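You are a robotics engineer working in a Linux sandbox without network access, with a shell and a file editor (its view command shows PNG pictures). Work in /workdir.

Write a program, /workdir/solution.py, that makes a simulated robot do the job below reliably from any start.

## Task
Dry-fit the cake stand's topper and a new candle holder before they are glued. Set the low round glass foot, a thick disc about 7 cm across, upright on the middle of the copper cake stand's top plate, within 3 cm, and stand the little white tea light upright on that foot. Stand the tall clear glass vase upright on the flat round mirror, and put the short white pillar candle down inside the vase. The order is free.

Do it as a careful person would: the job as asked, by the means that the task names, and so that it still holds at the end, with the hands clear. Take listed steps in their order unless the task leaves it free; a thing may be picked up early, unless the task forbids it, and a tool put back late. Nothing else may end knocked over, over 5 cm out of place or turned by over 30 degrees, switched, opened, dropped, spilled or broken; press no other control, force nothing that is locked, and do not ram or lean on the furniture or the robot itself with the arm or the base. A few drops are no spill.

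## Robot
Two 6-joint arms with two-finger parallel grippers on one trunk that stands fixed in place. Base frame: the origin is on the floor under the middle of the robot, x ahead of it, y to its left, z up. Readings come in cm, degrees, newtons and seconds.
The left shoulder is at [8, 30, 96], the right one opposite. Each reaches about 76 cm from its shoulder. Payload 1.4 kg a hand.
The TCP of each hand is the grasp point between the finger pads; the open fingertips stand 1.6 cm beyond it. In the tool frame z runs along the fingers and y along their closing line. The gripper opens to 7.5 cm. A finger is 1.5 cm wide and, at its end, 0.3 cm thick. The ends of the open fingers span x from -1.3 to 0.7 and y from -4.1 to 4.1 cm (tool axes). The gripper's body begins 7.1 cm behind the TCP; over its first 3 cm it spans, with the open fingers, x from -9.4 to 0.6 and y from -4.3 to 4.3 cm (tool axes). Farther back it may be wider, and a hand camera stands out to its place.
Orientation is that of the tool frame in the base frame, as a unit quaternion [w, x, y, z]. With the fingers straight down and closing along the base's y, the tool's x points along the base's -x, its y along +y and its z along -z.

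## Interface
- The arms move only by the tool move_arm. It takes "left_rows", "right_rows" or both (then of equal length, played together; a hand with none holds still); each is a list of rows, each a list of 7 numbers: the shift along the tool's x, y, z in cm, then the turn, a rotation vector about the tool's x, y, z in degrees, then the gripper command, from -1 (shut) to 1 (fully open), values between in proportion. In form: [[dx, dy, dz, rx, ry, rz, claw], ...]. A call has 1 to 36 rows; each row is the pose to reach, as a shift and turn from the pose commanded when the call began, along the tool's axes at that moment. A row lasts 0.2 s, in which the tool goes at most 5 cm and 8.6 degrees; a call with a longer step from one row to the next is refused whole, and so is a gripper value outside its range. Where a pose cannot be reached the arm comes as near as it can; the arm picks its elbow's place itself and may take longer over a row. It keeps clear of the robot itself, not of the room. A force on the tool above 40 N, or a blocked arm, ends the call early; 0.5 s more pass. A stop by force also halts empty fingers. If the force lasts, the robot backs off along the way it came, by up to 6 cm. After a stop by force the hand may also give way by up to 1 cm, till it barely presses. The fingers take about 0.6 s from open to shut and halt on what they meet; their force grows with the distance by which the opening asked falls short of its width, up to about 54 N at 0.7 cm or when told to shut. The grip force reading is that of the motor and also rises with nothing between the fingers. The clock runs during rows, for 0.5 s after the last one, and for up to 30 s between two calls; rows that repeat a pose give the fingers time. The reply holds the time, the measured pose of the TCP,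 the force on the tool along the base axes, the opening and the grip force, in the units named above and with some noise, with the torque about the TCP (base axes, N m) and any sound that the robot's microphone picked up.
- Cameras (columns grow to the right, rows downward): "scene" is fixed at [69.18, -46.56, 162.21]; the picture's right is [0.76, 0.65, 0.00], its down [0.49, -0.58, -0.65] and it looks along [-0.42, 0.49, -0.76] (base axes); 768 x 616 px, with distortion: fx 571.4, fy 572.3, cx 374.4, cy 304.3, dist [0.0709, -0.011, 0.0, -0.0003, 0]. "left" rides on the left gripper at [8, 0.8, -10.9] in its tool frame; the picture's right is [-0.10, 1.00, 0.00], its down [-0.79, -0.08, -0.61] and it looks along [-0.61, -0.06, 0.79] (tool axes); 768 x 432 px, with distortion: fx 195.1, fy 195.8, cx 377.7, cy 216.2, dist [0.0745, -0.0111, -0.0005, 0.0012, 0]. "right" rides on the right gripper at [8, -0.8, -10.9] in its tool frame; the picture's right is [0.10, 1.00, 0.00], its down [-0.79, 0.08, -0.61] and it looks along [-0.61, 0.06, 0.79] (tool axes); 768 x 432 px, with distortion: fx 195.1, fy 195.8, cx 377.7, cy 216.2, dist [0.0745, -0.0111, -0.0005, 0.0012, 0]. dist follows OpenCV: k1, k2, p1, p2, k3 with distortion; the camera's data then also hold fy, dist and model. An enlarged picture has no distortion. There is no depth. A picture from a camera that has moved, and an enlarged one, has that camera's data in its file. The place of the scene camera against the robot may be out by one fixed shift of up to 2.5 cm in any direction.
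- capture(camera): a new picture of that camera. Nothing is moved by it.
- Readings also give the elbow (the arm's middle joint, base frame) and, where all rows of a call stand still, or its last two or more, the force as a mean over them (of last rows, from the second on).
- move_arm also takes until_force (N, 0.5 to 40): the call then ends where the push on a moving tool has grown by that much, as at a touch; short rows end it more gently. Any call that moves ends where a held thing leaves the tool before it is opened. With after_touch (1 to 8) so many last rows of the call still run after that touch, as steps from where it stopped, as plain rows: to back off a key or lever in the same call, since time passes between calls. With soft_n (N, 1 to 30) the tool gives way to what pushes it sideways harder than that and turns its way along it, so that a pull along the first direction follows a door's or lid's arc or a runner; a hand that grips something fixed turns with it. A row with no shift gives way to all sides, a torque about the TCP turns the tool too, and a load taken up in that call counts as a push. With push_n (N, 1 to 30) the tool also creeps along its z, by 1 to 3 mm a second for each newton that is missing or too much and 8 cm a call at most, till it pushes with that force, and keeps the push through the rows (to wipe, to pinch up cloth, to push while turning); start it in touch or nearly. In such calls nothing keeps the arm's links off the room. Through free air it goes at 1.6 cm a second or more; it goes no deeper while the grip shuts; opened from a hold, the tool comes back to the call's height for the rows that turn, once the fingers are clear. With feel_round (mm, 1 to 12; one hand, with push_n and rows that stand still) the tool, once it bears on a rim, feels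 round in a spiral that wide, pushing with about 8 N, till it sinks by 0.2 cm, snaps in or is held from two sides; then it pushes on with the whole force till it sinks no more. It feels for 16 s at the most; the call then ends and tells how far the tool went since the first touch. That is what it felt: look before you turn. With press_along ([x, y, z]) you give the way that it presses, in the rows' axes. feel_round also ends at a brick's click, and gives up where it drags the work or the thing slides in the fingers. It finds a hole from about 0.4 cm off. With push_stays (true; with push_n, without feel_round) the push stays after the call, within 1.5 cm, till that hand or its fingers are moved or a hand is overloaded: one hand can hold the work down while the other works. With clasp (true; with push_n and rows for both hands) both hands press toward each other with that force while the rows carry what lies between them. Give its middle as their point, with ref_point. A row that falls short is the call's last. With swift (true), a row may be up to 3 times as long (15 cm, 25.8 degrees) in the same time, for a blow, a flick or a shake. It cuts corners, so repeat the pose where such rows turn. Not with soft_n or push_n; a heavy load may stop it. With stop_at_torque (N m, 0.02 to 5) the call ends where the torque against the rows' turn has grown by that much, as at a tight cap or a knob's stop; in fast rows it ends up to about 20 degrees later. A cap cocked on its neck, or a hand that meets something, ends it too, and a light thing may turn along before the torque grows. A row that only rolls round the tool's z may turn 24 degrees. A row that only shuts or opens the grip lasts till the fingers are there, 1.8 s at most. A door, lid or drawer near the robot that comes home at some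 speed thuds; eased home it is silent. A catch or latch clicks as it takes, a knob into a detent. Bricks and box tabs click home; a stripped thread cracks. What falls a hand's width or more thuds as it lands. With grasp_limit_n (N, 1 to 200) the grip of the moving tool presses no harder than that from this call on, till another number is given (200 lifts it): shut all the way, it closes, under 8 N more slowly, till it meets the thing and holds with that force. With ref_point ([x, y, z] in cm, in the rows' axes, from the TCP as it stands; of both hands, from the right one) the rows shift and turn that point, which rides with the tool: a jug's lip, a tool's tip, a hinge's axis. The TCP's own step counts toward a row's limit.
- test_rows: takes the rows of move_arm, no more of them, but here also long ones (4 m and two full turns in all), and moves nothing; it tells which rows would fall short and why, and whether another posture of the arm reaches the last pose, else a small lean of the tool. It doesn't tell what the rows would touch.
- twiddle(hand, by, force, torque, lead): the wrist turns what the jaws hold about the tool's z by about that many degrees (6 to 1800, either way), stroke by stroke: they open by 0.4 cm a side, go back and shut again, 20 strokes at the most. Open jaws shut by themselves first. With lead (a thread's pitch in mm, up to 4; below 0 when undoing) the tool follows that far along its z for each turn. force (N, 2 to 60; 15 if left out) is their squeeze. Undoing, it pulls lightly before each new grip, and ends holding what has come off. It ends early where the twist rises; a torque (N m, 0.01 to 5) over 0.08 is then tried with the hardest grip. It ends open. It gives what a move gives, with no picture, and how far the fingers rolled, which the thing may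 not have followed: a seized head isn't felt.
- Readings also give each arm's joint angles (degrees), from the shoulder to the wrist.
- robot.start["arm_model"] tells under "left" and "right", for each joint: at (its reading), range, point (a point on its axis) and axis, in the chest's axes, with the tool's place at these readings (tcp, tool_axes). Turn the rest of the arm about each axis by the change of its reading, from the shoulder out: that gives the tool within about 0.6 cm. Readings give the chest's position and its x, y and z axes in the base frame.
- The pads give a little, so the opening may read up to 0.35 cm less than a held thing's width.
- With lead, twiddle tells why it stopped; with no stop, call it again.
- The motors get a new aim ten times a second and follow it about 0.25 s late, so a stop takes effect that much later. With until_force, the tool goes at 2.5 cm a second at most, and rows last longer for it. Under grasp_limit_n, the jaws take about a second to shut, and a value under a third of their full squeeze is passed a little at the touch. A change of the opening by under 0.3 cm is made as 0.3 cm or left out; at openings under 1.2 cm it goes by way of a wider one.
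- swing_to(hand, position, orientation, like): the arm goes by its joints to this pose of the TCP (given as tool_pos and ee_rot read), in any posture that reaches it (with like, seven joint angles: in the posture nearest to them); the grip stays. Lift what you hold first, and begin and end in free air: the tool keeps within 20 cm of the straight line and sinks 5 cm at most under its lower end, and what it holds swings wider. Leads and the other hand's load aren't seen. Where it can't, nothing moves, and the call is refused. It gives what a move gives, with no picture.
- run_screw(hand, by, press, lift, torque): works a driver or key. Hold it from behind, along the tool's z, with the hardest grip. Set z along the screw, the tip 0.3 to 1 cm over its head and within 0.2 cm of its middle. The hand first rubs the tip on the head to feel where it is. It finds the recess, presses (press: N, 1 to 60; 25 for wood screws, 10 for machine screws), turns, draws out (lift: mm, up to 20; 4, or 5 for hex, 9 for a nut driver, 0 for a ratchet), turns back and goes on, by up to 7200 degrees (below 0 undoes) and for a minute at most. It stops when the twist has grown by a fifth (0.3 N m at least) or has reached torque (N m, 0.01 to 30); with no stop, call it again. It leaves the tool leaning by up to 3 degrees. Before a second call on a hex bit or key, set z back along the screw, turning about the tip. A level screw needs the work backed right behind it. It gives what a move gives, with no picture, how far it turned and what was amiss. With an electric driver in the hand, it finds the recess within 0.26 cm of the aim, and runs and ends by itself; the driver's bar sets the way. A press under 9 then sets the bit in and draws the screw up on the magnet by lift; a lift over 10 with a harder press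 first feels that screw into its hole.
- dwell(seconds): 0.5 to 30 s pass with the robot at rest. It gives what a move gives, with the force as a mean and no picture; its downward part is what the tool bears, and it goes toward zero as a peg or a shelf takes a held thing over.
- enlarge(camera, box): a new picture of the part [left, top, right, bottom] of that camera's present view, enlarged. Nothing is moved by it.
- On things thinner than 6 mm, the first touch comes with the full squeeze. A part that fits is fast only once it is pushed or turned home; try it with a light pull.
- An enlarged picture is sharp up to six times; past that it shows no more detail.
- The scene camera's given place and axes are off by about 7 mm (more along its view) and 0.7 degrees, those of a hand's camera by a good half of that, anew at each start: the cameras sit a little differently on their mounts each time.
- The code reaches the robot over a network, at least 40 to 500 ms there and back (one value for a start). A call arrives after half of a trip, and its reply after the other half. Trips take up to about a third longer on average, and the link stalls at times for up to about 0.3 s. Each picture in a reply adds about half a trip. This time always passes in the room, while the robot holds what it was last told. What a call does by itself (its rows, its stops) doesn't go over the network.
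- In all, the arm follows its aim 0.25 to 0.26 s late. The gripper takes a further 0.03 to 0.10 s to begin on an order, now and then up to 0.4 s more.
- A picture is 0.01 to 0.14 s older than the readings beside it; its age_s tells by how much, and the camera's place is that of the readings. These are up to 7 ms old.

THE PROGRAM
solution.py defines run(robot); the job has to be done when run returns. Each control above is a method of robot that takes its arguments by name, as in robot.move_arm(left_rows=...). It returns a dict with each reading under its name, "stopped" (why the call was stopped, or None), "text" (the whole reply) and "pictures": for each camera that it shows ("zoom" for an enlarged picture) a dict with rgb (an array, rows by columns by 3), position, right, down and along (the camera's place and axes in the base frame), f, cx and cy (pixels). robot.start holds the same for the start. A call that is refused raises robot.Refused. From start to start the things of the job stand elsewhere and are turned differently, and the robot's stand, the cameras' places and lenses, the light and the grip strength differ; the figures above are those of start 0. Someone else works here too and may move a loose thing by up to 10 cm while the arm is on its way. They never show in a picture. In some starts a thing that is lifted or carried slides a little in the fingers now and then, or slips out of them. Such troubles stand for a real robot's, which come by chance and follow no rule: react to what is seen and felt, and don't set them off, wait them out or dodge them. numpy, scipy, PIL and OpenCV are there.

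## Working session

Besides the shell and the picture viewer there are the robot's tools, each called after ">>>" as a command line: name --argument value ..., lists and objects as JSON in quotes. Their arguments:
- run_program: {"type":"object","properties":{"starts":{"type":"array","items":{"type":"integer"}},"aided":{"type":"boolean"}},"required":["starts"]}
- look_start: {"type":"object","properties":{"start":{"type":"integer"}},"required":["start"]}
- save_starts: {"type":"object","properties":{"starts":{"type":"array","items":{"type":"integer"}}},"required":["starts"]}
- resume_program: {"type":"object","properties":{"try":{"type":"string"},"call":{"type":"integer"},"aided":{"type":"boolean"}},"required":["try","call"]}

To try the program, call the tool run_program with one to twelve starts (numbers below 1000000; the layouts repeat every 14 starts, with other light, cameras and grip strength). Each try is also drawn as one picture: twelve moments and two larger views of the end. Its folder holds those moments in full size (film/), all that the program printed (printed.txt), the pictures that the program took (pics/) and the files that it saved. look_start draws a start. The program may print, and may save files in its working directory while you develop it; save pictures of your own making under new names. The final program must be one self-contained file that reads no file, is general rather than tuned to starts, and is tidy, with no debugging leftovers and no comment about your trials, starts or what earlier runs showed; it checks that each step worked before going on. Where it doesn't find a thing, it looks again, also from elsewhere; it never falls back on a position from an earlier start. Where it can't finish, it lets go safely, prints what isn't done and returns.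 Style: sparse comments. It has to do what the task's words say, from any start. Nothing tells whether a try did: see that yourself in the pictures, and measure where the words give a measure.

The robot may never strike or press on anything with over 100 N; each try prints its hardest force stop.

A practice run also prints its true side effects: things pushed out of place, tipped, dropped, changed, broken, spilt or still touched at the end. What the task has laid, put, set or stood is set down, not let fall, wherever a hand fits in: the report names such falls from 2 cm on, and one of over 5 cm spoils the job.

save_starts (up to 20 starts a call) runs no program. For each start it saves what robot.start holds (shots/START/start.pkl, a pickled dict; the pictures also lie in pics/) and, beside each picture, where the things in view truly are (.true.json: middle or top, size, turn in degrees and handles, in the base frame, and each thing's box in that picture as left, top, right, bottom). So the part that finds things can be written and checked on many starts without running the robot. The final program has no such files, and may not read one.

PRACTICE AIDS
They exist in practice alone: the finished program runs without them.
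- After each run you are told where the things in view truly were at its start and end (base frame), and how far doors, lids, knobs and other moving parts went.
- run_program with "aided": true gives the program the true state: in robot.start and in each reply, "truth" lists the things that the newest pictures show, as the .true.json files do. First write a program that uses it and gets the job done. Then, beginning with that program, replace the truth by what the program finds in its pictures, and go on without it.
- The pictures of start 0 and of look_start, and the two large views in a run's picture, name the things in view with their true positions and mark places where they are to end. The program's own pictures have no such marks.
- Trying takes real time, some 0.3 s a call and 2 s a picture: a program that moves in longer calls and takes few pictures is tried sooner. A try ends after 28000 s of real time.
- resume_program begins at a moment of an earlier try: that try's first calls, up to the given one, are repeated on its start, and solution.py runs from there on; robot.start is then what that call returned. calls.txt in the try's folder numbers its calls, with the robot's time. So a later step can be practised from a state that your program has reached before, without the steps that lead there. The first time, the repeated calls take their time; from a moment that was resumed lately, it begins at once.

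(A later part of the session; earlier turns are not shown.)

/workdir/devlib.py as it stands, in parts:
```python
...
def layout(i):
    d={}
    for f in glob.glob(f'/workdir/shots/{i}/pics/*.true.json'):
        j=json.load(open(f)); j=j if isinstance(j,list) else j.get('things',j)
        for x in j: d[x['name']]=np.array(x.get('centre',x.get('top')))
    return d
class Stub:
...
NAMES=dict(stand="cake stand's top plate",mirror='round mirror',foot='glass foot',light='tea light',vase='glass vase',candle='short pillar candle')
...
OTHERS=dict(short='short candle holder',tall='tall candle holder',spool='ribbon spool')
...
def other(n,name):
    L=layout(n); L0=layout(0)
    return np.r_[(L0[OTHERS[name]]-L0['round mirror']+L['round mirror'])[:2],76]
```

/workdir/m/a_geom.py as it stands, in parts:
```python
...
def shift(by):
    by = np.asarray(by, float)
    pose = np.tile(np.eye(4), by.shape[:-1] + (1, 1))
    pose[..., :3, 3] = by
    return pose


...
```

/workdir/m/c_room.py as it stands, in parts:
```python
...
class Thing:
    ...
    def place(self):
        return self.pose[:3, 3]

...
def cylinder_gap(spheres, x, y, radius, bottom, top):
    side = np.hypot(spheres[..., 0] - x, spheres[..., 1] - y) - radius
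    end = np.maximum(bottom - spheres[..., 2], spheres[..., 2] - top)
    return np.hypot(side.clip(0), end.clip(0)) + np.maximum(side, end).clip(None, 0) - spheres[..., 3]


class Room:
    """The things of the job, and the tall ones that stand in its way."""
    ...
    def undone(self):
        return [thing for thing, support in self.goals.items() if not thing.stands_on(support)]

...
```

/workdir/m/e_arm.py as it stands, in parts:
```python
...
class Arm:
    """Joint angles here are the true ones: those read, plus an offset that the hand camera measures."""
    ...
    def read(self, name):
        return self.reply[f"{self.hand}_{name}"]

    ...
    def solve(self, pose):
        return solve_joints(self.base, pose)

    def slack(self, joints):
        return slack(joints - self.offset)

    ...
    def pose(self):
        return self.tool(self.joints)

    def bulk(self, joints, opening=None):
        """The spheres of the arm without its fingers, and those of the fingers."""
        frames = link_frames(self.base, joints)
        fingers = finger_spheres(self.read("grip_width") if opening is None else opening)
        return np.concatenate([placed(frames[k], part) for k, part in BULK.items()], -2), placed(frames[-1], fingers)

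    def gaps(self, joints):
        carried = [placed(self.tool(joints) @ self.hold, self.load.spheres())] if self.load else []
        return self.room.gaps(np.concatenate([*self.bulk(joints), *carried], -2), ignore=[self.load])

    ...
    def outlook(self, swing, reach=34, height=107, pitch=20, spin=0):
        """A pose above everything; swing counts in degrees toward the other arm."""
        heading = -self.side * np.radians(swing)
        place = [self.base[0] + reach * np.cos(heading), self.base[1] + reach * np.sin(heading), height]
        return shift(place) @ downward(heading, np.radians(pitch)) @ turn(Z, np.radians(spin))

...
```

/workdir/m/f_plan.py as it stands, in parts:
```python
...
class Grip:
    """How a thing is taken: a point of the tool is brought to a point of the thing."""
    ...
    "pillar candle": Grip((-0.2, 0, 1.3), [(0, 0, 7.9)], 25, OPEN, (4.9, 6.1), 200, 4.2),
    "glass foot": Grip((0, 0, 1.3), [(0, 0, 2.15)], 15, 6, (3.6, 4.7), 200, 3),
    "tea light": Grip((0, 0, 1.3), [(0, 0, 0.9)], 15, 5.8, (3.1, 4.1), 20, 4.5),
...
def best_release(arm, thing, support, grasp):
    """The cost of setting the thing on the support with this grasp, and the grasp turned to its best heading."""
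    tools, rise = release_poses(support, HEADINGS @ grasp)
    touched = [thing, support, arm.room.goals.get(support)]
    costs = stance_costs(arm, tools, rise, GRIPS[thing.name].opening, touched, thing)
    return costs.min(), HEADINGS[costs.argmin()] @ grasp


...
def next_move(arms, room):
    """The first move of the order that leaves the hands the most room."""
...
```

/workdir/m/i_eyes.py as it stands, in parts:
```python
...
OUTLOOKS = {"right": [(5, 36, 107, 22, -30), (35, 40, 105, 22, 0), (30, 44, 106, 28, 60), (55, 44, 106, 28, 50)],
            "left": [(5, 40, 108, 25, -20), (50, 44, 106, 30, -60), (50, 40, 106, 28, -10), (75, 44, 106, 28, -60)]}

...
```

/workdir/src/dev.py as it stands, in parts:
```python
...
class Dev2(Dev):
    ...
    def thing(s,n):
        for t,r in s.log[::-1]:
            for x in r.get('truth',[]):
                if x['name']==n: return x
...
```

```bash
cd /workdir && python3 - <<'E'
s=open('m/f_plan.py').read()
s=s.replace('Grip((0, 0, 1.3), [(0, 0, 2.15)], 15, 6, (3.6, 4.7), 200, 3)','Grip((0.3, 0, 1.6), [(0, 0, 0.1)], 15, OPEN, (6.5, 7.3), 30, 4.5)')
open('m/f_plan.py','w').write(s)
s=open('m/i_eyes.py').read()
s=s.replace('[(5, 40, 108, 25, -20), (50, 44, 106, 30, -60), (50, 40, 106, 28, -10), (75, 44, 106, 28, -60)]','[(30, 38, 108, 28, 0), (50, 40, 106, 28, -10), (50, 44, 106, 30, -60), (60, 48, 106, 32, -70)]')
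open('m/i_eyes.py','w').write(s)
E
cat > t.py <<'E'
from devlib import *
from i_eyes import *
import time
for i in map(int,sys.argv[1:]):
    room=Room(); L=layout(i)
    for k,n in NAMES.items(): getattr(room,k).pose=shift([*L[n][:2],76])
    for t,k in zip(room.things,OTHERS): t.pose=shift(other(i,k))
    arms=[Arm(Stub(i),h,room) for h in HANDS]; txt=''; t0=time.time()
    if i%5==0: print([(round(a.gaps(a.solve(a.outlook(*o))).min(),1),round(np.degrees(a.slack(a.solve(a.outlook(*o)))))) for a in arms for o in OUTLOOKS[a.hand]])
    while room.undone():
        m=next_move(arms,room); su=room.goals[m.thing]
        if m.arm:
            z=m.grasp[:3,2]; c,g=best_release(m.arm,m.thing,su,m.grasp); hd=lambda g: np.degrees(np.arctan2(-g[0,1],g[1,1]))
            txt+=f' | {m.thing.name[-5:]} {m.arm.hand[0]} {m.cost:4.1f}({c:.1f}) p{np.degrees(np.arcsin(m.grasp[2,0])*-1):.0f} h{hd(m.grasp):.0f}>{hd(g):.0f}'
            if m.thing is room.foot:
                q=m.arm.solve(shift(np.linspace(0,4.5,3)[:,None]*Z)@m.thing.pose@m.grasp); S=np.concatenate(m.arm.bulk(q,7.5),1); best=[]
                for t in room.things:
                    if t is not m.thing:
                        for r,b,tp in t.bulk:
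                            gp=cylinder_gap(S,*t.place[:2],r,t.place[2]+b,t.place[2]+tp).min(0); best.append((round(gp.min(),1),t.name[-5:],tp,gp.argmin()))
                txt+=str([tuple(map(str,b)) for b in sorted(best)[:2]]).replace("'",'')
        else: txt+=f' | {m.thing.name} NONE'
        m.thing.pose=shift(su.place+su.seat*Z)
    print(i,txt,flush=True)
E
export OMP_NUM_THREADS=1; (python3 t.py 0 1 2 3 4 5 6 > o1 & python3 t.py 7 8 9 10 11 12 13 > o2; wait); cat o1 o2 | sed 's/np.float64//g'
```

```text
[((11.1), 11), ((10.7), 13), ((10.8), 21), ((8.2), 19), ((7.5), 16), ((11.0), 20), ((10.9), 24), ((10.6), 26)]
0  |  foot l  3.2(0.0) p20 h-80>-20[(1.9, stand, 11.4, 61), (2.7, stand, 22.9, 9)] | light l  0.6(0.0) p20 h-10>-20 | vase r  0.0(0.0) p20 h10>40 | andle l  1.0(0.0) p40 h-30>-50
1  |  foot l  4.9(0.0) p15 h-80>-20[(1.4, stand, 11.4, 61), (2.8, stand, 22.9, 9)] | light l  2.1(0.0) p15 h-10>-20 | vase r  0.0(0.0) p20 h20>40 | andle r  1.0(0.0) p40 h30>30
2  |  foot l  0.6(0.0) p20 h20>-20[(3.6, stand, 22.9, 9), (3.7, stand, 11.4, 44)] | light l  0.0(0.0) p15 h-60>-20 | vase r  0.0(0.0) p20 h-0>30 | andle r  1.0(0.0) p40 h30>30
3  |  foot l 11.3(0.4) p10 h30>-20[(0.3, stand, 11.4, 44), (2.8, stand, 22.9, 9)] | light l  0.0(0.0) p15 h-40>-20 | vase r  0.0(0.0) p20 h10>40 | andle l  0.6(0.0) p35 h-10>-50
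4  | vase r  0.0(0.0) p20 h10>40 | andle r  0.3(0.0) p25 h70>30 |  foot r  5.9(0.0) p40 h110>60[(2.7, stand, 11.4, 49), (4.6, vase, 18, 44)] | light l  5.9(0.0) p35 h-40>-20
[((11.1), 11), ((10.7), 13), ((10.8), 21), ((8.3), 19), ((7.5), 16), ((9.7), 20), ((10.4), 24), ((10.6), 26)]
5  |  foot l 10.8(0.0) p25 h30>-20[(0.5, stand, 11.4, 44), (1.0, andle, 9.4, 62)] | light l  0.1(0.0) p20 h-40>-20 | vase r  0.4(0.0) p25 h-20>20 | andle l  2.0(0.0) p45 h-0>-50
6  |  foot l 10.8(2.9) p-10 h-110>100[(1.4, stand, 11.4, 61), (4.5, stand, 22.9, 4)] | light l  0.1(0.0) p15 h-40>-20 | vase r  0.0(0.0) p20 h10>40 | andle l  1.4(0.0) p40 h20>-50
7  | vase r  0.1(0.0) p25 h10>30 |  foot l 10.0(0.0) p35 h40>-0[(1.3, stand, 22.9, 9), (1.9, stand, 11.4, 44)] | light l  0.1(0.0) p20 h-50>-0 | andle l  5.1(0.0) p55 h-30>-30
8  |  foot l 11.2(0.0) p30 h-70>-20[(0.8, stand, 11.4, 61), (0.9, stand, 22.9, 10)] | light l  0.1(0.0) p20 h-50>-20 | vase r  1.4(0.0) p35 h-0>20 | andle l  2.1(0.0) p45 h-10>-50
9  | vase r  0.0(0.0) p20 h-0>40 | andle r  0.2(0.0) p25 h10>30 |  foot l  2.1(0.0) p15 h-70>-20[(2.3, stand, 11.4, 61), (3.5, stand, 22.9, 9)] | light l  3.7(0.0) p40 h-50>-20
[((11.1), 11), ((10.7), 13), ((10.8), 21), ((8.2), 19), ((7.5), 16), ((11.0), 20), ((10.9), 24), ((10.6), 26)]
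10  |  foot l  8.7(0.0) p35 h-50>-20[(0.9, spool, 5.9, 44), (1.5, stand, 22.9, 9)] | light l  0.1(0.0) p15 h-30>-20 | vase r  0.0(0.0) p20 h-0>40 | andle r  0.8(0.0) p35 h10>30
11  |  foot l  2.4(0.2) p10 h40>-20[(2.3, andle, 9.4, 61), (2.3, stand, 11.4, 44)] | light l  0.5(0.0) p20 h-40>-20 | vase r  0.0(0.0) p20 h10>40 | andle l  0.7(0.1) p35 h-10>-50
12  |  foot l  9.2(0.0) p15 h50>-20[(0.6, andle, 9.4, 61), (0.7, stand, 11.4, 45)] | light l  1.2(0.0) p15 h-30>-20 | vase r  0.0(0.0) p20 h10>40 | andle l  0.6(0.0) p35 h-10>-50
13  |  foot l 11.6(0.0) p25 h-70>-20[(0.8, stand, 11.4, 61), (0.9, stand, 22.9, 10)] | light l  3.3(0.0) p20 h-10>-20 | vase r  0.0(0.0) p20 h-0>20 | andle l  3.9(0.0) p50 h-0>-50
```

```bash
cd /workdir && ls -la . m dev && cat build.py && wc -l m/*.py && cat m/a_geom.py m/b_kin.py m/c_room.py
```

```text
.:
total 100
drwxr-xr-x 11 agent agent 4096 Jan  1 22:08 .
drwxr-xr-x 22 root  root  4096 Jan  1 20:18 ..
-rw-r--r--  1 agent agent  352 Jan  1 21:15 build.py
drwxr-xr-x  2 agent agent 4096 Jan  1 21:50 cache
drwxr-xr-x  2 agent agent 4096 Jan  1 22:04 dev
-rw-r--r--  1 agent agent 4336 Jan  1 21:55 devlib.py
drwxr-xr-x  2 agent agent 4096 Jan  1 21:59 m
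-rw-r--r--  1 agent agent 1594 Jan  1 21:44 mkcache.py
-rw-r--r--  1 agent agent  636 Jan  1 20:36 mont.py
-rw-r--r--  1 agent agent 1623 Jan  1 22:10 o1
-rw-r--r--  1 agent agent 1439 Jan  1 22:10 o2
drwxr-xr-x  2 agent agent 4096 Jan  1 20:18 pics
-rw-r--r--  1 agent agent  740 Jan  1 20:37 reach.py
-rw-r--r--  1 agent agent 4425 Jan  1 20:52 reg0.py
drwxr-xr-x 33 agent agent 4096 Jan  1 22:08 runs
drwxr-xr-x 21 agent agent 4096 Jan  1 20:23 shots
-rw-r--r--  1 agent agent 1477 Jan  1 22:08 solution.py
drwxr-xr-x  2 agent agent 4096 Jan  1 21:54 src
drwxr-xr-x  3 agent agent 4096 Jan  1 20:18 start0
-rw-r--r--  1 agent agent 1533 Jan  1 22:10 t.py
-rw-r--r--  1 agent agent  611 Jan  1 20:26 tab.py
-rw-r--r--  1 agent agent 2070 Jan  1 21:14 tplan.py
drwxr-xr-x  2 agent agent 4096 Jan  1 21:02 v

dev:
total 32
drwxr-xr-x  2 agent agent 4096 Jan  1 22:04 .
drwxr-xr-x 11 agent agent 4096 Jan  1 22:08 ..
-rw-r--r--  1 agent agent 1038 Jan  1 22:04 raw.py
-rw-r--r--  1 agent agent  742 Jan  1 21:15 rec.py
-rw-r--r--  1 agent agent 6202 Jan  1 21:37 s1.py
-rw-r--r--  1 agent agent  598 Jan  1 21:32 s2.py
-rw-r--r--  1 agent agent 3858 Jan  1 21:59 trace.py

m:
total 80
drwxr-xr-x  2 agent agent 4096 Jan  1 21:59 .
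drwxr-xr-x 11 agent agent 4096 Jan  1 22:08 ..
-rw-r--r--  1 agent agent 1911 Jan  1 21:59 a_geom.py
-rw-r--r--  1 agent agent 3137 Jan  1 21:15 b_kin.py
-rw-r--r--  1 agent agent 4785 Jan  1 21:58 c_room.py
-rw-r--r--  1 agent agent 7524 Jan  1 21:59 d_view.py
-rw-r--r--  1 agent agent 8575 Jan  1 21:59 e_arm.py
-rw-r--r--  1 agent agent 4559 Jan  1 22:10 f_plan.py
-rw-r--r--  1 agent agent 6093 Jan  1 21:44 g_calib.py
-rw-r--r--  1 agent agent 3717 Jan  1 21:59 h_find.py
-rw-r--r--  1 agent agent 5438 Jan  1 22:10 i_eyes.py
-rw-r--r--  1 agent agent 5608 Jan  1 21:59 j_job.py
import sys,re,glob
def build(extra=()):
    out=[]
    for f in sorted(glob.glob('/workdir/m/[a-z]_*.py'))+list(extra):
        s=re.sub(r'^from [a-z]_\w+ import \*\n','',open(f).read(),flags=re.M)
        out.append(s.strip('\n'))
    return '\n\n\n'.join(out)+'\n'
if __name__=='__main__': open('/workdir/solution.py','w').write(build(sys.argv[1:]))
   68 m/a_geom.py
   64 m/b_kin.py
   95 m/c_room.py
  139 m/d_view.py
  178 m/e_arm.py
  103 m/f_plan.py
  126 m/g_calib.py
   71 m/h_find.py
  107 m/i_eyes.py
  133 m/j_job.py
 1084 total
"""Sets the glass foot and the tea light on the cake stand, and the vase with the candle on the mirror."""
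import itertools
from dataclasses import dataclass

import cv2
import numpy as np
from scipy import ndimage
from scipy.optimize import least_squares
from scipy.spatial.transform import Rotation

TABLE = 76.0
HANDS = ("right", "left")
X, Y, Z = np.eye(3)


class Trouble(Exception):
    """A step did not work."""


# ---------------------------------------------------------------- geometry (cm, radians, 4 x 4 poses)

def shift(by):
    by = np.asarray(by, float)
    pose = np.tile(np.eye(4), by.shape[:-1] + (1, 1))
    pose[..., :3, 3] = by
    return pose


def turn(axis, angle=1.0):
    vector = np.asarray(angle, float)[..., None] * axis
    pose = np.tile(np.eye(4), vector.shape[:-1] + (1, 1))
    pose[..., :3, :3] = Rotation.from_rotvec(vector.reshape(-1, 3)).as_matrix().reshape(pose[..., :3, :3].shape)
    return pose


def twist(six):
    return shift(six[:3]) @ turn(six[3:])


def untwist(pose):
    return np.concatenate([pose[..., :3, 3], Rotation.from_matrix(pose[..., :3, :3]).as_rotvec()], -1)


def inv(pose):
    return np.linalg.inv(pose)


def apply(pose, points):
    return points @ pose[..., :3, :3].swapaxes(-1, -2) + pose[..., :3, 3].reshape(pose.shape[:-2] + (1,) * (pose.ndim > 2) + (3,))


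def norm(vectors):
    return np.linalg.norm(vectors, axis=-1)


def grid(*axes):
    return np.stack(np.meshgrid(*axes, indexing="ij"), -1)


def downward(heading, pitch, roll=0.0):
    """Tool orientation: fingers down, leaning by pitch toward the heading and by roll along the closing line."""
    return turn(Z, heading) @ turn(X, roll) @ turn(Y, np.pi - np.asarray(pitch))


def given_pose(picture):
    pose = shift(picture["position"])
    pose[:3, :3] = Rotation.from_matrix(np.array([picture[axis] for axis in ("right", "down", "along")]).T).as_matrix()
    return pose
from a_geom import *
# ---------------------------------------------------------------- the arm's kinematics and bulk

LINK_STEPS = np.array([[0, 0, 0], [2, 0, 0], [0, 0, 26.4], [-6, 0, 24.5], [0, 0, 7.41], [0, 0, 0]])
LINK_AXES = np.array([Z, Y, Y, Y, X, Z])
WRIST_TO_TCP = np.array([4.4, 0, 16.62])
LOWEST = np.radians([-100, -60, 24, -86, -80, -114])
HIGHEST = np.radians([100, 110, 160, 86, 80, 114])
OPEN = 7.5


def link_frames(base, joints):
    """The frames of the six links, then of the TCP."""
    frames = [shift(base)]
    for k, (step, axis) in enumerate(zip(LINK_STEPS, LINK_AXES)):
        frames.append(frames[-1] @ shift(step) @ turn(axis, joints[..., k]))
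    return frames[1:] + [frames[-1] @ shift(WRIST_TO_TCP)]


def solve_joints(base, pose):
    """Joint angles for TCP poses, elbow up; a pose out of reach gives angles beyond the limits."""
    wrist = pose[..., :3, 3] - pose[..., :3, :3] @ WRIST_TO_TCP - base
    swing = np.arctan2(wrist[..., 1], wrist[..., 0])
    m = turn(Z, -swing) @ pose
    slope = np.arctan2(m[..., 0, 2], m[..., 2, 2]) % (2 * np.pi)
    out = norm(wrist[..., :2]) - LINK_STEPS[1, 0] - LINK_STEPS[4, 2] * np.sin(slope)
    up = wrist[..., 2] - LINK_STEPS[4, 2] * np.cos(slope)
    upper, fore = norm(LINK_STEPS[2:4])
    bend = np.arccos(np.clip((out ** 2 + up ** 2 - upper ** 2 - fore ** 2) / (2 * upper * fore), -1, 1))
    shoulder = np.arctan2(out, up) - np.arctan2(fore * np.sin(bend), upper + fore * np.cos(bend))
    elbow = bend - np.arctan2(LINK_STEPS[3, 0], LINK_STEPS[3, 2])
    return np.stack([swing, shoulder, elbow, slope - shoulder - elbow,
                     -np.arcsin(m[..., 1, 2].clip(-1, 1)), np.arctan2(m[..., 1, 0], m[..., 1, 1])], -1)


def slack(joints):
    """How far the joints stay from their nearest limit."""
    return np.minimum(joints - LOWEST, HIGHEST - joints).min(-1)


# Spheres (x, y, z, radius) in the frames of link_frames.
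BULK = {
    1: np.linspace([0, 0, 9, 4.2], [0, 0, 26.4, 4.2], 5),
    2: np.vstack([np.linspace([-5.5, 0, 4, 3.8], [-6, 0, 24.5, 3.8], 7), [-2, 0, 2, 4.5]]),
    3: np.array([[0, 0, 3.5, 3.8], [-3.5, 0, 7.4, 3.4], [-7, 0, 7.4, 3.4]]),
    6: np.vstack([[[x, y, -8.2, 1.9] for x in (-0.9, -4.4, -7.9) for y in (-2.8, 0, 2.8)],
                  [[-4.4, 0, -11.8, 3.3], [-8.2, 0, -10.3, 1.9], [-4.4, 0, -16, 3.5], [8.9, 0, -12.1, 2.4]],
                  np.linspace([0, 0, -12.3, 1.2], [6, 0, -12.3, 1.2], 4)]),
}
FINGER = np.vstack([[[0.1, 0.15, 1.2, 0.5], [0, 0.3, 0.1, 0.7], [-1.2, 0.3, 0, 0.6], [-0.1, 0.4, -1.4, 0.85],
                     [-2.2, 0.4, -1.4, 0.85]],
                    np.linspace([-0.2, 0.7, -3.1, 1], [-4.2, 0.7, -3.1, 1], 3),
                    np.linspace([-0.4, 1, -4.8, 1.2], [-6.2, 1, -4.8, 1.2], 3),
                    np.linspace([0, 1.8, -6.5, 0.9], [-8.7, 1.8, -6.5, 0.9], 6)])


def finger_spheres(opening):
    finger = FINGER + [0, opening / 2, 0, 0]
    return np.vstack([finger, finger * [1, -1, 1, 1]])


def placed(frame, spheres):
    centres = apply(frame, spheres[:, :3])
    return np.concatenate([centres, np.broadcast_to(spheres[:, 3:], centres.shape[:-1] + (1,))], -1)
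from b_kin import *
# ---------------------------------------------------------------- the things and the room

@dataclass(eq=False)
class Thing:
    """A round thing; its frame lies in the middle of its underside."""
    name: str
    bulk: list                      # cylinders: radius, bottom, top
    outline: list                   # convex pieces: how much greyer than the table, and (radius, height) pairs
    least: float                    # the likeness from which it counts as seen
    seat: float = 0.0               # height of the surface that another thing stands on
    play: float = 0.0               # how far from its middle that thing may stand
    mouth: float = 0.0              # how low the TCP can go over it
    pose: np.ndarray = None

    @property
    def radius(self):
        return max(part[0] for part in self.bulk)

    @property
    def height(self):
        return self.bulk[-1][2]

    @property
    def place(self):
        return self.pose[:3, 3]

    def stands_on(self, other):
        if self.pose is None or other.pose is None:
            return False
        off = self.place - other.place - other.seat * Z
        return norm(off[:2]) < other.play and abs(off[2]) < 1

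    def box(self, margin):
        side = self.radius + margin
        return apply(self.pose, grid([-side, side], [-side, side], [-1, self.height + 1]).reshape(-1, 3))

    def spheres(self):
        """Small spheres that line the thing from within."""
        rings = []
        for radius, bottom, top in self.bulk:
            size = min(0.8, (top - bottom) / 2)
            for z in np.linspace(bottom + size, top - size, int((top - bottom) / 4) + 1):
                rings.append(np.c_[circle(radius - size, z, 8), np.full(8, size)])
        return np.vstack(rings)


def circle(radius, z, count):
    angles = np.arange(count) * 2 * np.pi / count
    return np.stack([radius * np.cos(angles), radius * np.sin(angles), np.full(count, z)], -1)


def cylinder_gap(spheres, x, y, radius, bottom, top):
    side = np.hypot(spheres[..., 0] - x, spheres[..., 1] - y) - radius
    end = np.maximum(bottom - spheres[..., 2], spheres[..., 2] - top)
    return np.hypot(side.clip(0), end.clip(0)) + np.maximum(side, end).clip(None, 0) - spheres[..., 3]


class Room:
    """The things of the job, and the tall ones that stand in its way."""

    def __init__(self):
        self.stand = Thing("cake stand", [(4.4, 0, 21), (10.2, 9.5, 11.4), (8.1, 21, 22.9)],
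                           [(-0.3, [(7.85, 22.95)]), (-0.3, [(9.7, 11.2)])], 0.08, seat=21.6, play=2.7)
        self.mirror = Thing("mirror", [(6.35, 0, 0.3)], [(1, [(6.35, 0.3)])], 0.25, seat=0.3, play=2)
        self.vase = Thing("vase", [(4.1, 0, 18)], [(1, [(4.1, 0.1), (4.1, 18)]), (0.5, [(3.7, 0.7)]), (0, [(4, 18)])],
                          0.12, seat=0.9, play=1.8, mouth=18.3)
        self.candle = Thing("pillar candle", [(2.9, 0, 9.4)],
                            [(1, [(2.9, 0.2), (2.9, 9.1)]), (1, [(2.88, 9.1)]), (0.5, [(1.95, 8.7)])], 0.18)
        self.foot = Thing("glass foot", [(3.6, 0, 1.7), (2.2, 1.7, 2.45)],
                          [(1, [(3.6, 0.25), (2.95, 1.8), (2.1, 2.5)]), (0, [(3.62, 0.06)])], 0.18, seat=2.45, play=1.5)
        self.light = Thing("tea light", [(1.9, 0, 1.7), (0.5, 1.7, 3.6)],
                           [(0.5, [(1.9, 0.2), (1.9, 1.8)]), (1, [(1.9, 1.8)]), (0.5, [(1.6, 1.8)])], 0.22)
        holders = [Thing("candle holder", [(4.4, 0, top)], [(-1, [(3.95, top)]), (0.5, [(4.25, top - 10.7), (4.25, top)])], 0.12)
                   for top in (19.6, 23.6)]
        spool = Thing("ribbon spool", [(4.8, 0, 5.9)], [(-0.5, [(4.7, 5.8)]), (-0.5, [(1.25, 5.8)]), (0.5, [(4.75, 0.1)])], 0.15)
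        self.needed = [self.stand, self.mirror, self.vase, self.candle, self.foot, self.light]
        self.things = [*holders, spool, *self.needed]
        self.goals = {self.vase: self.mirror, self.candle: self.vase, self.foot: self.stand, self.light: self.foot}

    def undone(self):
        return [thing for thing, support in self.goals.items() if not thing.stands_on(support)]

    def gaps(self, spheres, ignore=(), table=True):
        """How far spheres stay from the trunk, the table and the things."""
        x, z, size = spheres[..., 0], spheres[..., 2], spheres[..., 3]
        gap = np.minimum(np.maximum(x - 14, z - 89.5) - size, cylinder_gap(spheres, 0, 0, 6, 0, 200))
        if table:
            gap = np.minimum(gap, z - TABLE - size)
        for thing in self.things:
            if thing.pose is not None and thing not in ignore:
                px, py, pz = thing.place
                for radius, bottom, top in thing.bulk:
                    gap = np.minimum(gap, cylinder_gap(spheres, px, py, radius, pz + bottom, pz + top))
        return gap
```

```bash
cd /workdir && cat m/d_view.py m/e_arm.py
```

```text
from c_room import *
# ---------------------------------------------------------------- pictures

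class View:
    """A picture with the pose of its camera, and with what hides parts of it."""

    def __init__(self, picture, pose, cover=(), filled=None):
        self.rgb, self.pose, self.cover, self.filled = picture["rgb"], pose, cover, filled
        self.focal = np.array([picture["f"], picture.get("fy", picture["f"])])
        self.centre = np.array([picture["cx"], picture["cy"]])
        self.dist = np.array(picture.get("dist", np.zeros(5)))
        self.size = np.array(self.rgb.shape[1::-1])
        self.layers = {}

    @property
    def eye(self):
        return self.pose[:3, 3]

    def seen_from(self, other):
        """The same picture with the pose and the cover of another view."""
        self.pose, self.cover, self.layers = other.pose, other.cover, {}
        return self

    def project(self, points):
        local = (points - self.eye) @ self.pose[:3, :3]
        flat = local[..., :2] / local[..., 2:].clip(1e-3)
        if self.dist.any():
            k1, k2, p1, p2, _ = self.dist
            r2 = (flat ** 2).sum(-1, keepdims=True).clip(0, 5)
            flat = flat * (1 + r2 * (k1 + k2 * r2) + 2 * (flat @ [[p2], [p1]]).clip(-0.1, 0.1)) + r2 * [p2, p1]
        return flat * self.focal + self.centre

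    def rays(self, points):
        local = (points - self.eye) @ self.pose[:3, :3]
        return local / norm(local)[..., None]

    def sample(self, image, pixels, outside=0.0):
        flat = pixels.reshape(-1, 2).clip(-9, 30000).astype(np.float32)
        rows = np.pad(flat, ((0, -len(flat) % 1000), (0, 0))).reshape(-1, 1000, 2)
        values = cv2.remap(image, rows, None, cv2.INTER_LINEAR, borderValue=[outside] * 4)
        return values.reshape(-1, *image.shape[2:])[:len(flat)].reshape(pixels.shape[:-1] + image.shape[2:])

    def clear(self):
        """1 where the picture shows the room, 0 where something covers it."""
        if "clear" not in self.layers:
            pixels = (grid(*(np.linspace(0, 1, n) for n in (150, 200)))[..., ::-1] * (self.size - 1)).reshape(-1, 1, 2)
            matrix = np.c_[np.r_[np.diag(self.focal), [[0, 0]]], [*self.centre, 1]]
            rays = np.c_[cv2.undistortPoints(pixels, matrix, self.dist)[:, 0], np.ones(len(pixels))]
            rays = rays / norm(rays)[:, None] @ self.pose[:3, :3].T
            free = np.ones(len(rays), np.float32)
            for *centre, radius in self.cover:
                span = norm(centre - self.eye)
                if span > 1.5 * radius:
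                    free[rays @ (centre - self.eye) > np.sqrt(span ** 2 - radius ** 2)] = 0
            free = cv2.resize(free.reshape(150, 200), tuple(self.size))
            self.layers["clear"] = free if self.filled is None else free * self.filled
        return self.layers["clear"]

    def shows(self, points):
        return self.sample(self.clear(), self.project(points)) > 0.9

    def light(self):
        if "light" not in self.layers:
            self.layers["light"] = np.log(self.rgb.astype(np.float32) + 10)
        return self.layers["light"]

    def edges(self, blur):
        """Per pixel: the doubled angle of an edge times its saturated strength, then the way it gets greyer."""
        blur = 2 ** (np.round(2 * np.log2(np.clip(blur, 1, 40))) / 2)
        if blur not in self.layers:
            fine = max(1.0, 0.4 * blur)
            light = cv2.GaussianBlur(self.light(), (0, 0), fine)
            pair = light @ np.float32([[0.3, -1], [0.4, 0], [0.3, 1]])
            gx, gy = (cv2.Sobel(pair, -1, *order, scale=fine / 8) for order in ((1, 0), (0, 1)))
            power = gx ** 2 + gy ** 2 + np.float32([0.008, 0.005]) ** 2
            lines = np.dstack([gx[..., 0] ** 2 - gy[..., 0] ** 2, 2 * gx[..., 0] * gy[..., 0]]) / power[..., :1]
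            greyer = np.dstack([gx[..., 1], gy[..., 1]]) / np.sqrt(power[..., 1:])
            field = np.dstack([lines, greyer]) * self.clear()[..., None]
            self.layers[blur] = cv2.GaussianBlur(field, (0, 0), 0.6 * blur) - cv2.blur(field, (int(4 * blur) * 2 + 1,) * 2)
        return self.layers[blur]

    def support(self, points, steps, outer, leeway):
        """How well the picture bears out short strokes in space, 1 at best, and what share of them it shows.

        A stroke marked as outer has a thing to its left (in the picture) that is greyer than the table.
        """
        pixels = self.project(points)
        stroke = self.project(points + 0.1 * steps) - pixels
        length = norm(stroke) + 1e-9
        tx, ty = stroke[..., 0] / length, stroke[..., 1] / length
        field = self.sample(self.edges(leeway * self.focal[0] / np.median(norm(points - self.eye))), pixels)
        fit = field[..., 0] * (ty ** 2 - tx ** 2) - 2 * field[..., 1] * tx * ty
        fit = fit + outer * (field[..., 2] * ty - field[..., 3] * tx)
        length /= length.sum(-1, keepdims=True)
        return (fit * length).sum(-1), (self.sample(self.clear(), pixels) * length).sum(-1)


def climb(score, spread, leeways, count=300):
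    """The parameters near zero with the best score(parameters, leeway), by ever closer random tries."""
    random, best = np.random.default_rng(0), np.zeros(len(spread))
    for leeway in leeways:
        for closer in (1, 0.5, 0.25):
            tries = best + random.normal(0, closer * leeway / leeways[0], (count, len(spread))) * spread
            tries[0] = best
            scores = score(tries, leeway) - 0.003 * ((tries / spread) ** 2).sum(1)
            best = tries[scores.argmax()]
    return best


def enlarged(robot, camera, view, points, zoom=6):
    """One sharp picture of the part of a view that holds the points, stitched from enlargements of at least that zoom."""
    pixels = view.project(points)
    low, high = pixels.min(0).clip(0, view.size), pixels.max(0).clip(0, view.size)
    if (high - low).min() < 8:
        return view
    counts = np.ceil((high - low) * zoom / view.size).astype(int)
    step = (high - low) / counts
    half = 0.53 * view.size * max(1 / 6, (step / view.size).max())
    tiles = []
    for index in np.ndindex(*counts):
        middle = np.clip(low + (np.array(index) + 0.5) * step, half.clip(0, view.size / 2),
                         (view.size - half).clip(view.size / 2))
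        box = np.r_[(middle - half).clip(0), (middle + half).clip(0, view.size)]
        tiles.append(robot.enlarge(camera=camera, box=box.round().astype(int).tolist())["pictures"]["zoom"])
    focal = tiles[0]["f"]
    spans = np.array([(np.array([[0, 0], tile["rgb"].shape[1::-1]]) - [tile["cx"], tile["cy"]]) * focal / tile["f"]
                      for tile in tiles])
    corner = spans[:, 0].min(0)
    size = tuple(np.round(spans[:, 1].max(0) - corner).astype(int))
    total, weight = np.zeros(size[::-1] + (3,), np.float32), np.zeros(size[::-1], np.float32)
    for tile, span in zip(tiles, spans):
        warp = np.c_[np.eye(2) * focal / tile["f"], span[0] - corner]
        inside = ndimage.distance_transform_cdt(np.pad(np.ones(tile["rgb"].shape[:2]), 1))[1:-1, 1:-1]
        inside = cv2.warpAffine(inside.astype(np.float32), warp, size)
        total += cv2.warpAffine(tile["rgb"], warp, size, borderMode=cv2.BORDER_REPLICATE) * inside[..., None]
        weight += inside
    picture = {"rgb": (total / (weight[..., None] + 1e-6)).round().astype(np.uint8),
               "f": focal, "cx": -corner[0], "cy": -corner[1]}
    return View(picture, view.pose, view.cover, (weight > 3).astype(np.float32))
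from c_room import *
# ---------------------------------------------------------------- moving an arm

FRICTION = np.radians([0.18, 0.48, 0.28, 0.18, 0.12, 0.18])
LIMIT_RESERVE = np.radians([20, 6, 8, 1.5, 7, 3.5])


def resample(path, shares, along=None):
    along = np.linspace(0, 1, len(path)) if along is None else along
    return np.stack([np.interp(shares, along, column) for column in path.T], -1)


def straight(start, goal, count):
    way = untwist(inv(start) @ goal) * np.linspace(0, 1, count)[:, None]
    return start @ shift(way[:, :3]) @ turn(way[:, 3:])


class Arm:
    """Joint angles here are the true ones: those read, plus an offset that the hand camera measures."""

    def __init__(self, robot, hand, room):
        self.robot, self.hand, self.room = robot, hand, room
        self.side = 1 if hand == "left" else -1
        self.base = np.add(robot.start["chest position"], [*robot.start["arm_model"][hand]["point"][0][:2], 0])
        self.reply = robot.start
        self.aim = self.read_pose()
        self.given_mount = inv(self.aim) @ given_pose(robot.start["pictures"][hand])
        self.mount = self.given_mount
        self.offset = self.usual_offset = np.zeros(6)
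        self.sure = False
        self.lag, self.sense = np.zeros(6), np.zeros(6)
        self.opening = OPEN
        self.load, self.hold = None, None
        self.random = np.random.default_rng(0)

    def read(self, name):
        return self.reply[f"{self.hand}_{name}"]

    def read_pose(self):
        pose = shift(self.read("tool_pos"))
        pose[:3, :3] = Rotation.from_quat(np.roll(self.read("ee_rot"), -1)).as_matrix()
        return pose

    def tool(self, joints):
        return link_frames(self.base, joints)[-1]

    def solve(self, pose):
        return solve_joints(self.base, pose)

    def slack(self, joints):
        return slack(joints - self.offset)

    @property
    def joints(self):
        return self.solve(self.read_pose()) + self.offset

    @property
    def pose(self):
        return self.tool(self.joints)

    def bulk(self, joints, opening=None):
        """The spheres of the arm without its fingers, and those of the fingers."""
        frames = link_frames(self.base, joints)
        fingers = finger_spheres(self.read("grip_width") if opening is None else opening)
        return np.concatenate([placed(frames[k], part) for k, part in BULK.items()], -2), placed(frames[-1], fingers)

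    def gaps(self, joints):
        carried = [placed(self.tool(joints) @ self.hold, self.load.spheres())] if self.load else []
        return self.room.gaps(np.concatenate([*self.bulk(joints), *carried], -2), ignore=[self.load])

    def send(self, aims, **options):
        steps = untwist(inv(self.aim) @ aims)
        rows = np.c_[steps[:, :3], np.degrees(steps[:, 3:]), np.full(len(steps), 2 * self.opening / OPEN - 1)]
        self.reply = self.robot.move_arm(**{f"{self.hand}_rows": rows.tolist()}, **options)
        self.aim = aims[-1]
        if self.reply["stopped"]:
            self.aim = self.read_pose()
            raise Trouble(f"the {self.hand} arm was stopped")

    def set_fingers(self, opening, force=200):
        self.opening = opening
        self.send(np.array([self.aim] * 2), grasp_limit_n=force)

    def follow(self, path):
        """Runs along a joint path, the slower the nearer to things, leading each joint by its friction."""
        path = resample(path, np.linspace(0, 1, 200))
        pace = np.clip(self.gaps(path[1:]).min(-1) / 1.5, 1, 2.2 if self.load else 3.5)
        aims = [self.solve(self.aim)]
        for before, after in zip(path, path[1:]):
            self.sense = np.clip(self.sense + (after - before) / np.radians(0.2), -1, 1)
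            aims.append(after - self.offset + self.lag + self.sense * FRICTION)
        aims = np.clip(aims, LOWEST - LIMIT_RESERVE, HIGHEST + LIMIT_RESERVE)
        poses = self.tool(aims)
        steps = untwist(inv(poses[:-1]) @ poses[1:])
        along = np.cumsum([0, *np.maximum(norm(steps[:, :3]) / pace, norm(steps[:, 3:]) / np.radians(6)) + 1e-9])
        speeds = np.array([1.0] if along[-1] < 0.5 else [0.25, 0.6, *np.ones(int(along[-1])), 0.6, 0.3, 0.1])
        poses = self.tool(resample(aims, np.cumsum(speeds) / speeds.sum() * along[-1], along))
        for part in np.array_split(poses, (len(poses) + 35) // 36):
            self.send(part)

    def glide(self, goal):
        """Moves the tool in a straight line."""
        path = self.solve(straight(self.pose, goal, 12))
        if self.slack(path[-1]) < -LIMIT_RESERVE.min():
            raise Trouble(f"the {self.hand} arm cannot reach that far")
        self.follow(path)

    def settle(self, goal, within=0.25, tries=3):
        """Works off what the tool trails behind a goal in free air."""
        weights = np.array([1, 1, 1, 10, 10, 10])
        for _ in range(tries):
            now, pose = self.joints, self.pose
            error = untwist(inv(pose) @ goal) * weights
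            if norm(error) < within:
                break
            effect = untwist(inv(pose) @ self.tool(now + 1e-3 * np.eye(6))) * weights * 1e3
            step = np.linalg.solve(effect @ effect.T + 12 * np.eye(6), effect @ error)
            self.lag = self.solve(self.aim) - (now - self.offset) - self.sense * FRICTION
            self.follow(np.array([now, now + 0.9 * step]))

    def route(self, goal):
        """A short joint path that keeps clear of the room, found by bending the straight one at random."""
        knots = np.linspace(self.joints, goal, 5)
        blend = resample(np.eye(5), np.linspace(0, 1, 33))
        bends = np.array([[0, 0.7, 1, 0.7, 0], [0, 1, 0.4, 0, 0], [0, 0, 0.4, 1, 0]]).T
        for spread, count in ((0, 1), (0.3, 120), (0.2, 60), (0.1, 60), (0.05, 60)):
            noise = self.random.normal(0, spread, (count, 3, 6)) * [0.5, 1, 1, 1, 0.5, 0.5]
            noise[0] = 0
            tries = knots + bends @ noise
            tries[:, 1:-1] = tries[:, 1:-1].clip(LOWEST + self.offset, HIGHEST + self.offset)
            paths = blend @ tries
            gaps = self.gaps(paths).min(-1)
            tools = self.tool(paths)
            steps = norm(np.diff(tools[..., :3, 3], axis=1)) + 10 * norm(np.diff(paths, axis=1))
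            strain = 3 * (3.5 - gaps).clip(0) ** 2
            if self.load:
                strain += 10 * (1 - (tools @ self.hold)[..., 2, 2])
            best = np.argmin((steps * (1 + strain[:, 1:] + strain[:, :-1])).sum(1))
            knots, gaps = tries[best], gaps[best]
            if gaps.min() > min(3, gaps[0] - 0.05, gaps[-1] - 0.05):
                break
        if gaps.min() < min(1.5, gaps[0] - 0.3, gaps[-1] - 0.3):
            raise Trouble(f"there is no free way for the {self.hand} arm")
        return knots

    def travel(self, goal):
        if not self.load:
            self.lag, self.offset = np.zeros(6), self.usual_offset
        if norm(self.solve(goal) - self.joints) > 0.04:
            self.follow(self.route(self.solve(goal)))

    def rise(self):
        """Lifts the hand over everything: aside as little as needed, then straight up."""
        now, ways = self.pose, []
        heading = np.arctan2(*(now[:2, 3] - self.base[:2])[::-1])
        for step, pitch in itertools.product(grid(np.arange(-6, 1, 1.5), np.arange(-6, 9.1, 1.5), [0]).reshape(-1, 3),
                                             np.radians([15, 22, 30])):
            aside = shift(step) @ now
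            top = shift([*aside[:2, 3], 107]) @ downward(heading, pitch)
            path = self.solve(np.concatenate([straight(now, aside, 4), straight(aside, top, 10)]))
            if self.slack(path[4:]).min() > 0:
                gaps = self.gaps(path)
                strain = 3 * ((2.5 - gaps[4:]).clip(0) ** 2).max(1).sum() + 30 * (gaps[0].clip(None, 1.5) - gaps[1:4]).clip(0).max()
                ways.append((norm(step) + 5 * pitch + strain, path))
        if not ways:
            raise Trouble(f"the {self.hand} hand cannot be lifted")
        path = min(ways, key=lambda way: way[0])[1]
        self.follow(path[:4])
        self.follow(path[4:])

    def outlook(self, swing, reach=34, height=107, pitch=20, spin=0):
        """A pose above everything; swing counts in degrees toward the other arm."""
        heading = -self.side * np.radians(swing)
        place = [self.base[0] + reach * np.cos(heading), self.base[1] + reach * np.sin(heading), height]
        return shift(place) @ downward(heading, np.radians(pitch)) @ turn(Z, np.radians(spin))

    def park(self):
        self.travel(self.outlook(-50, reach=26))
```

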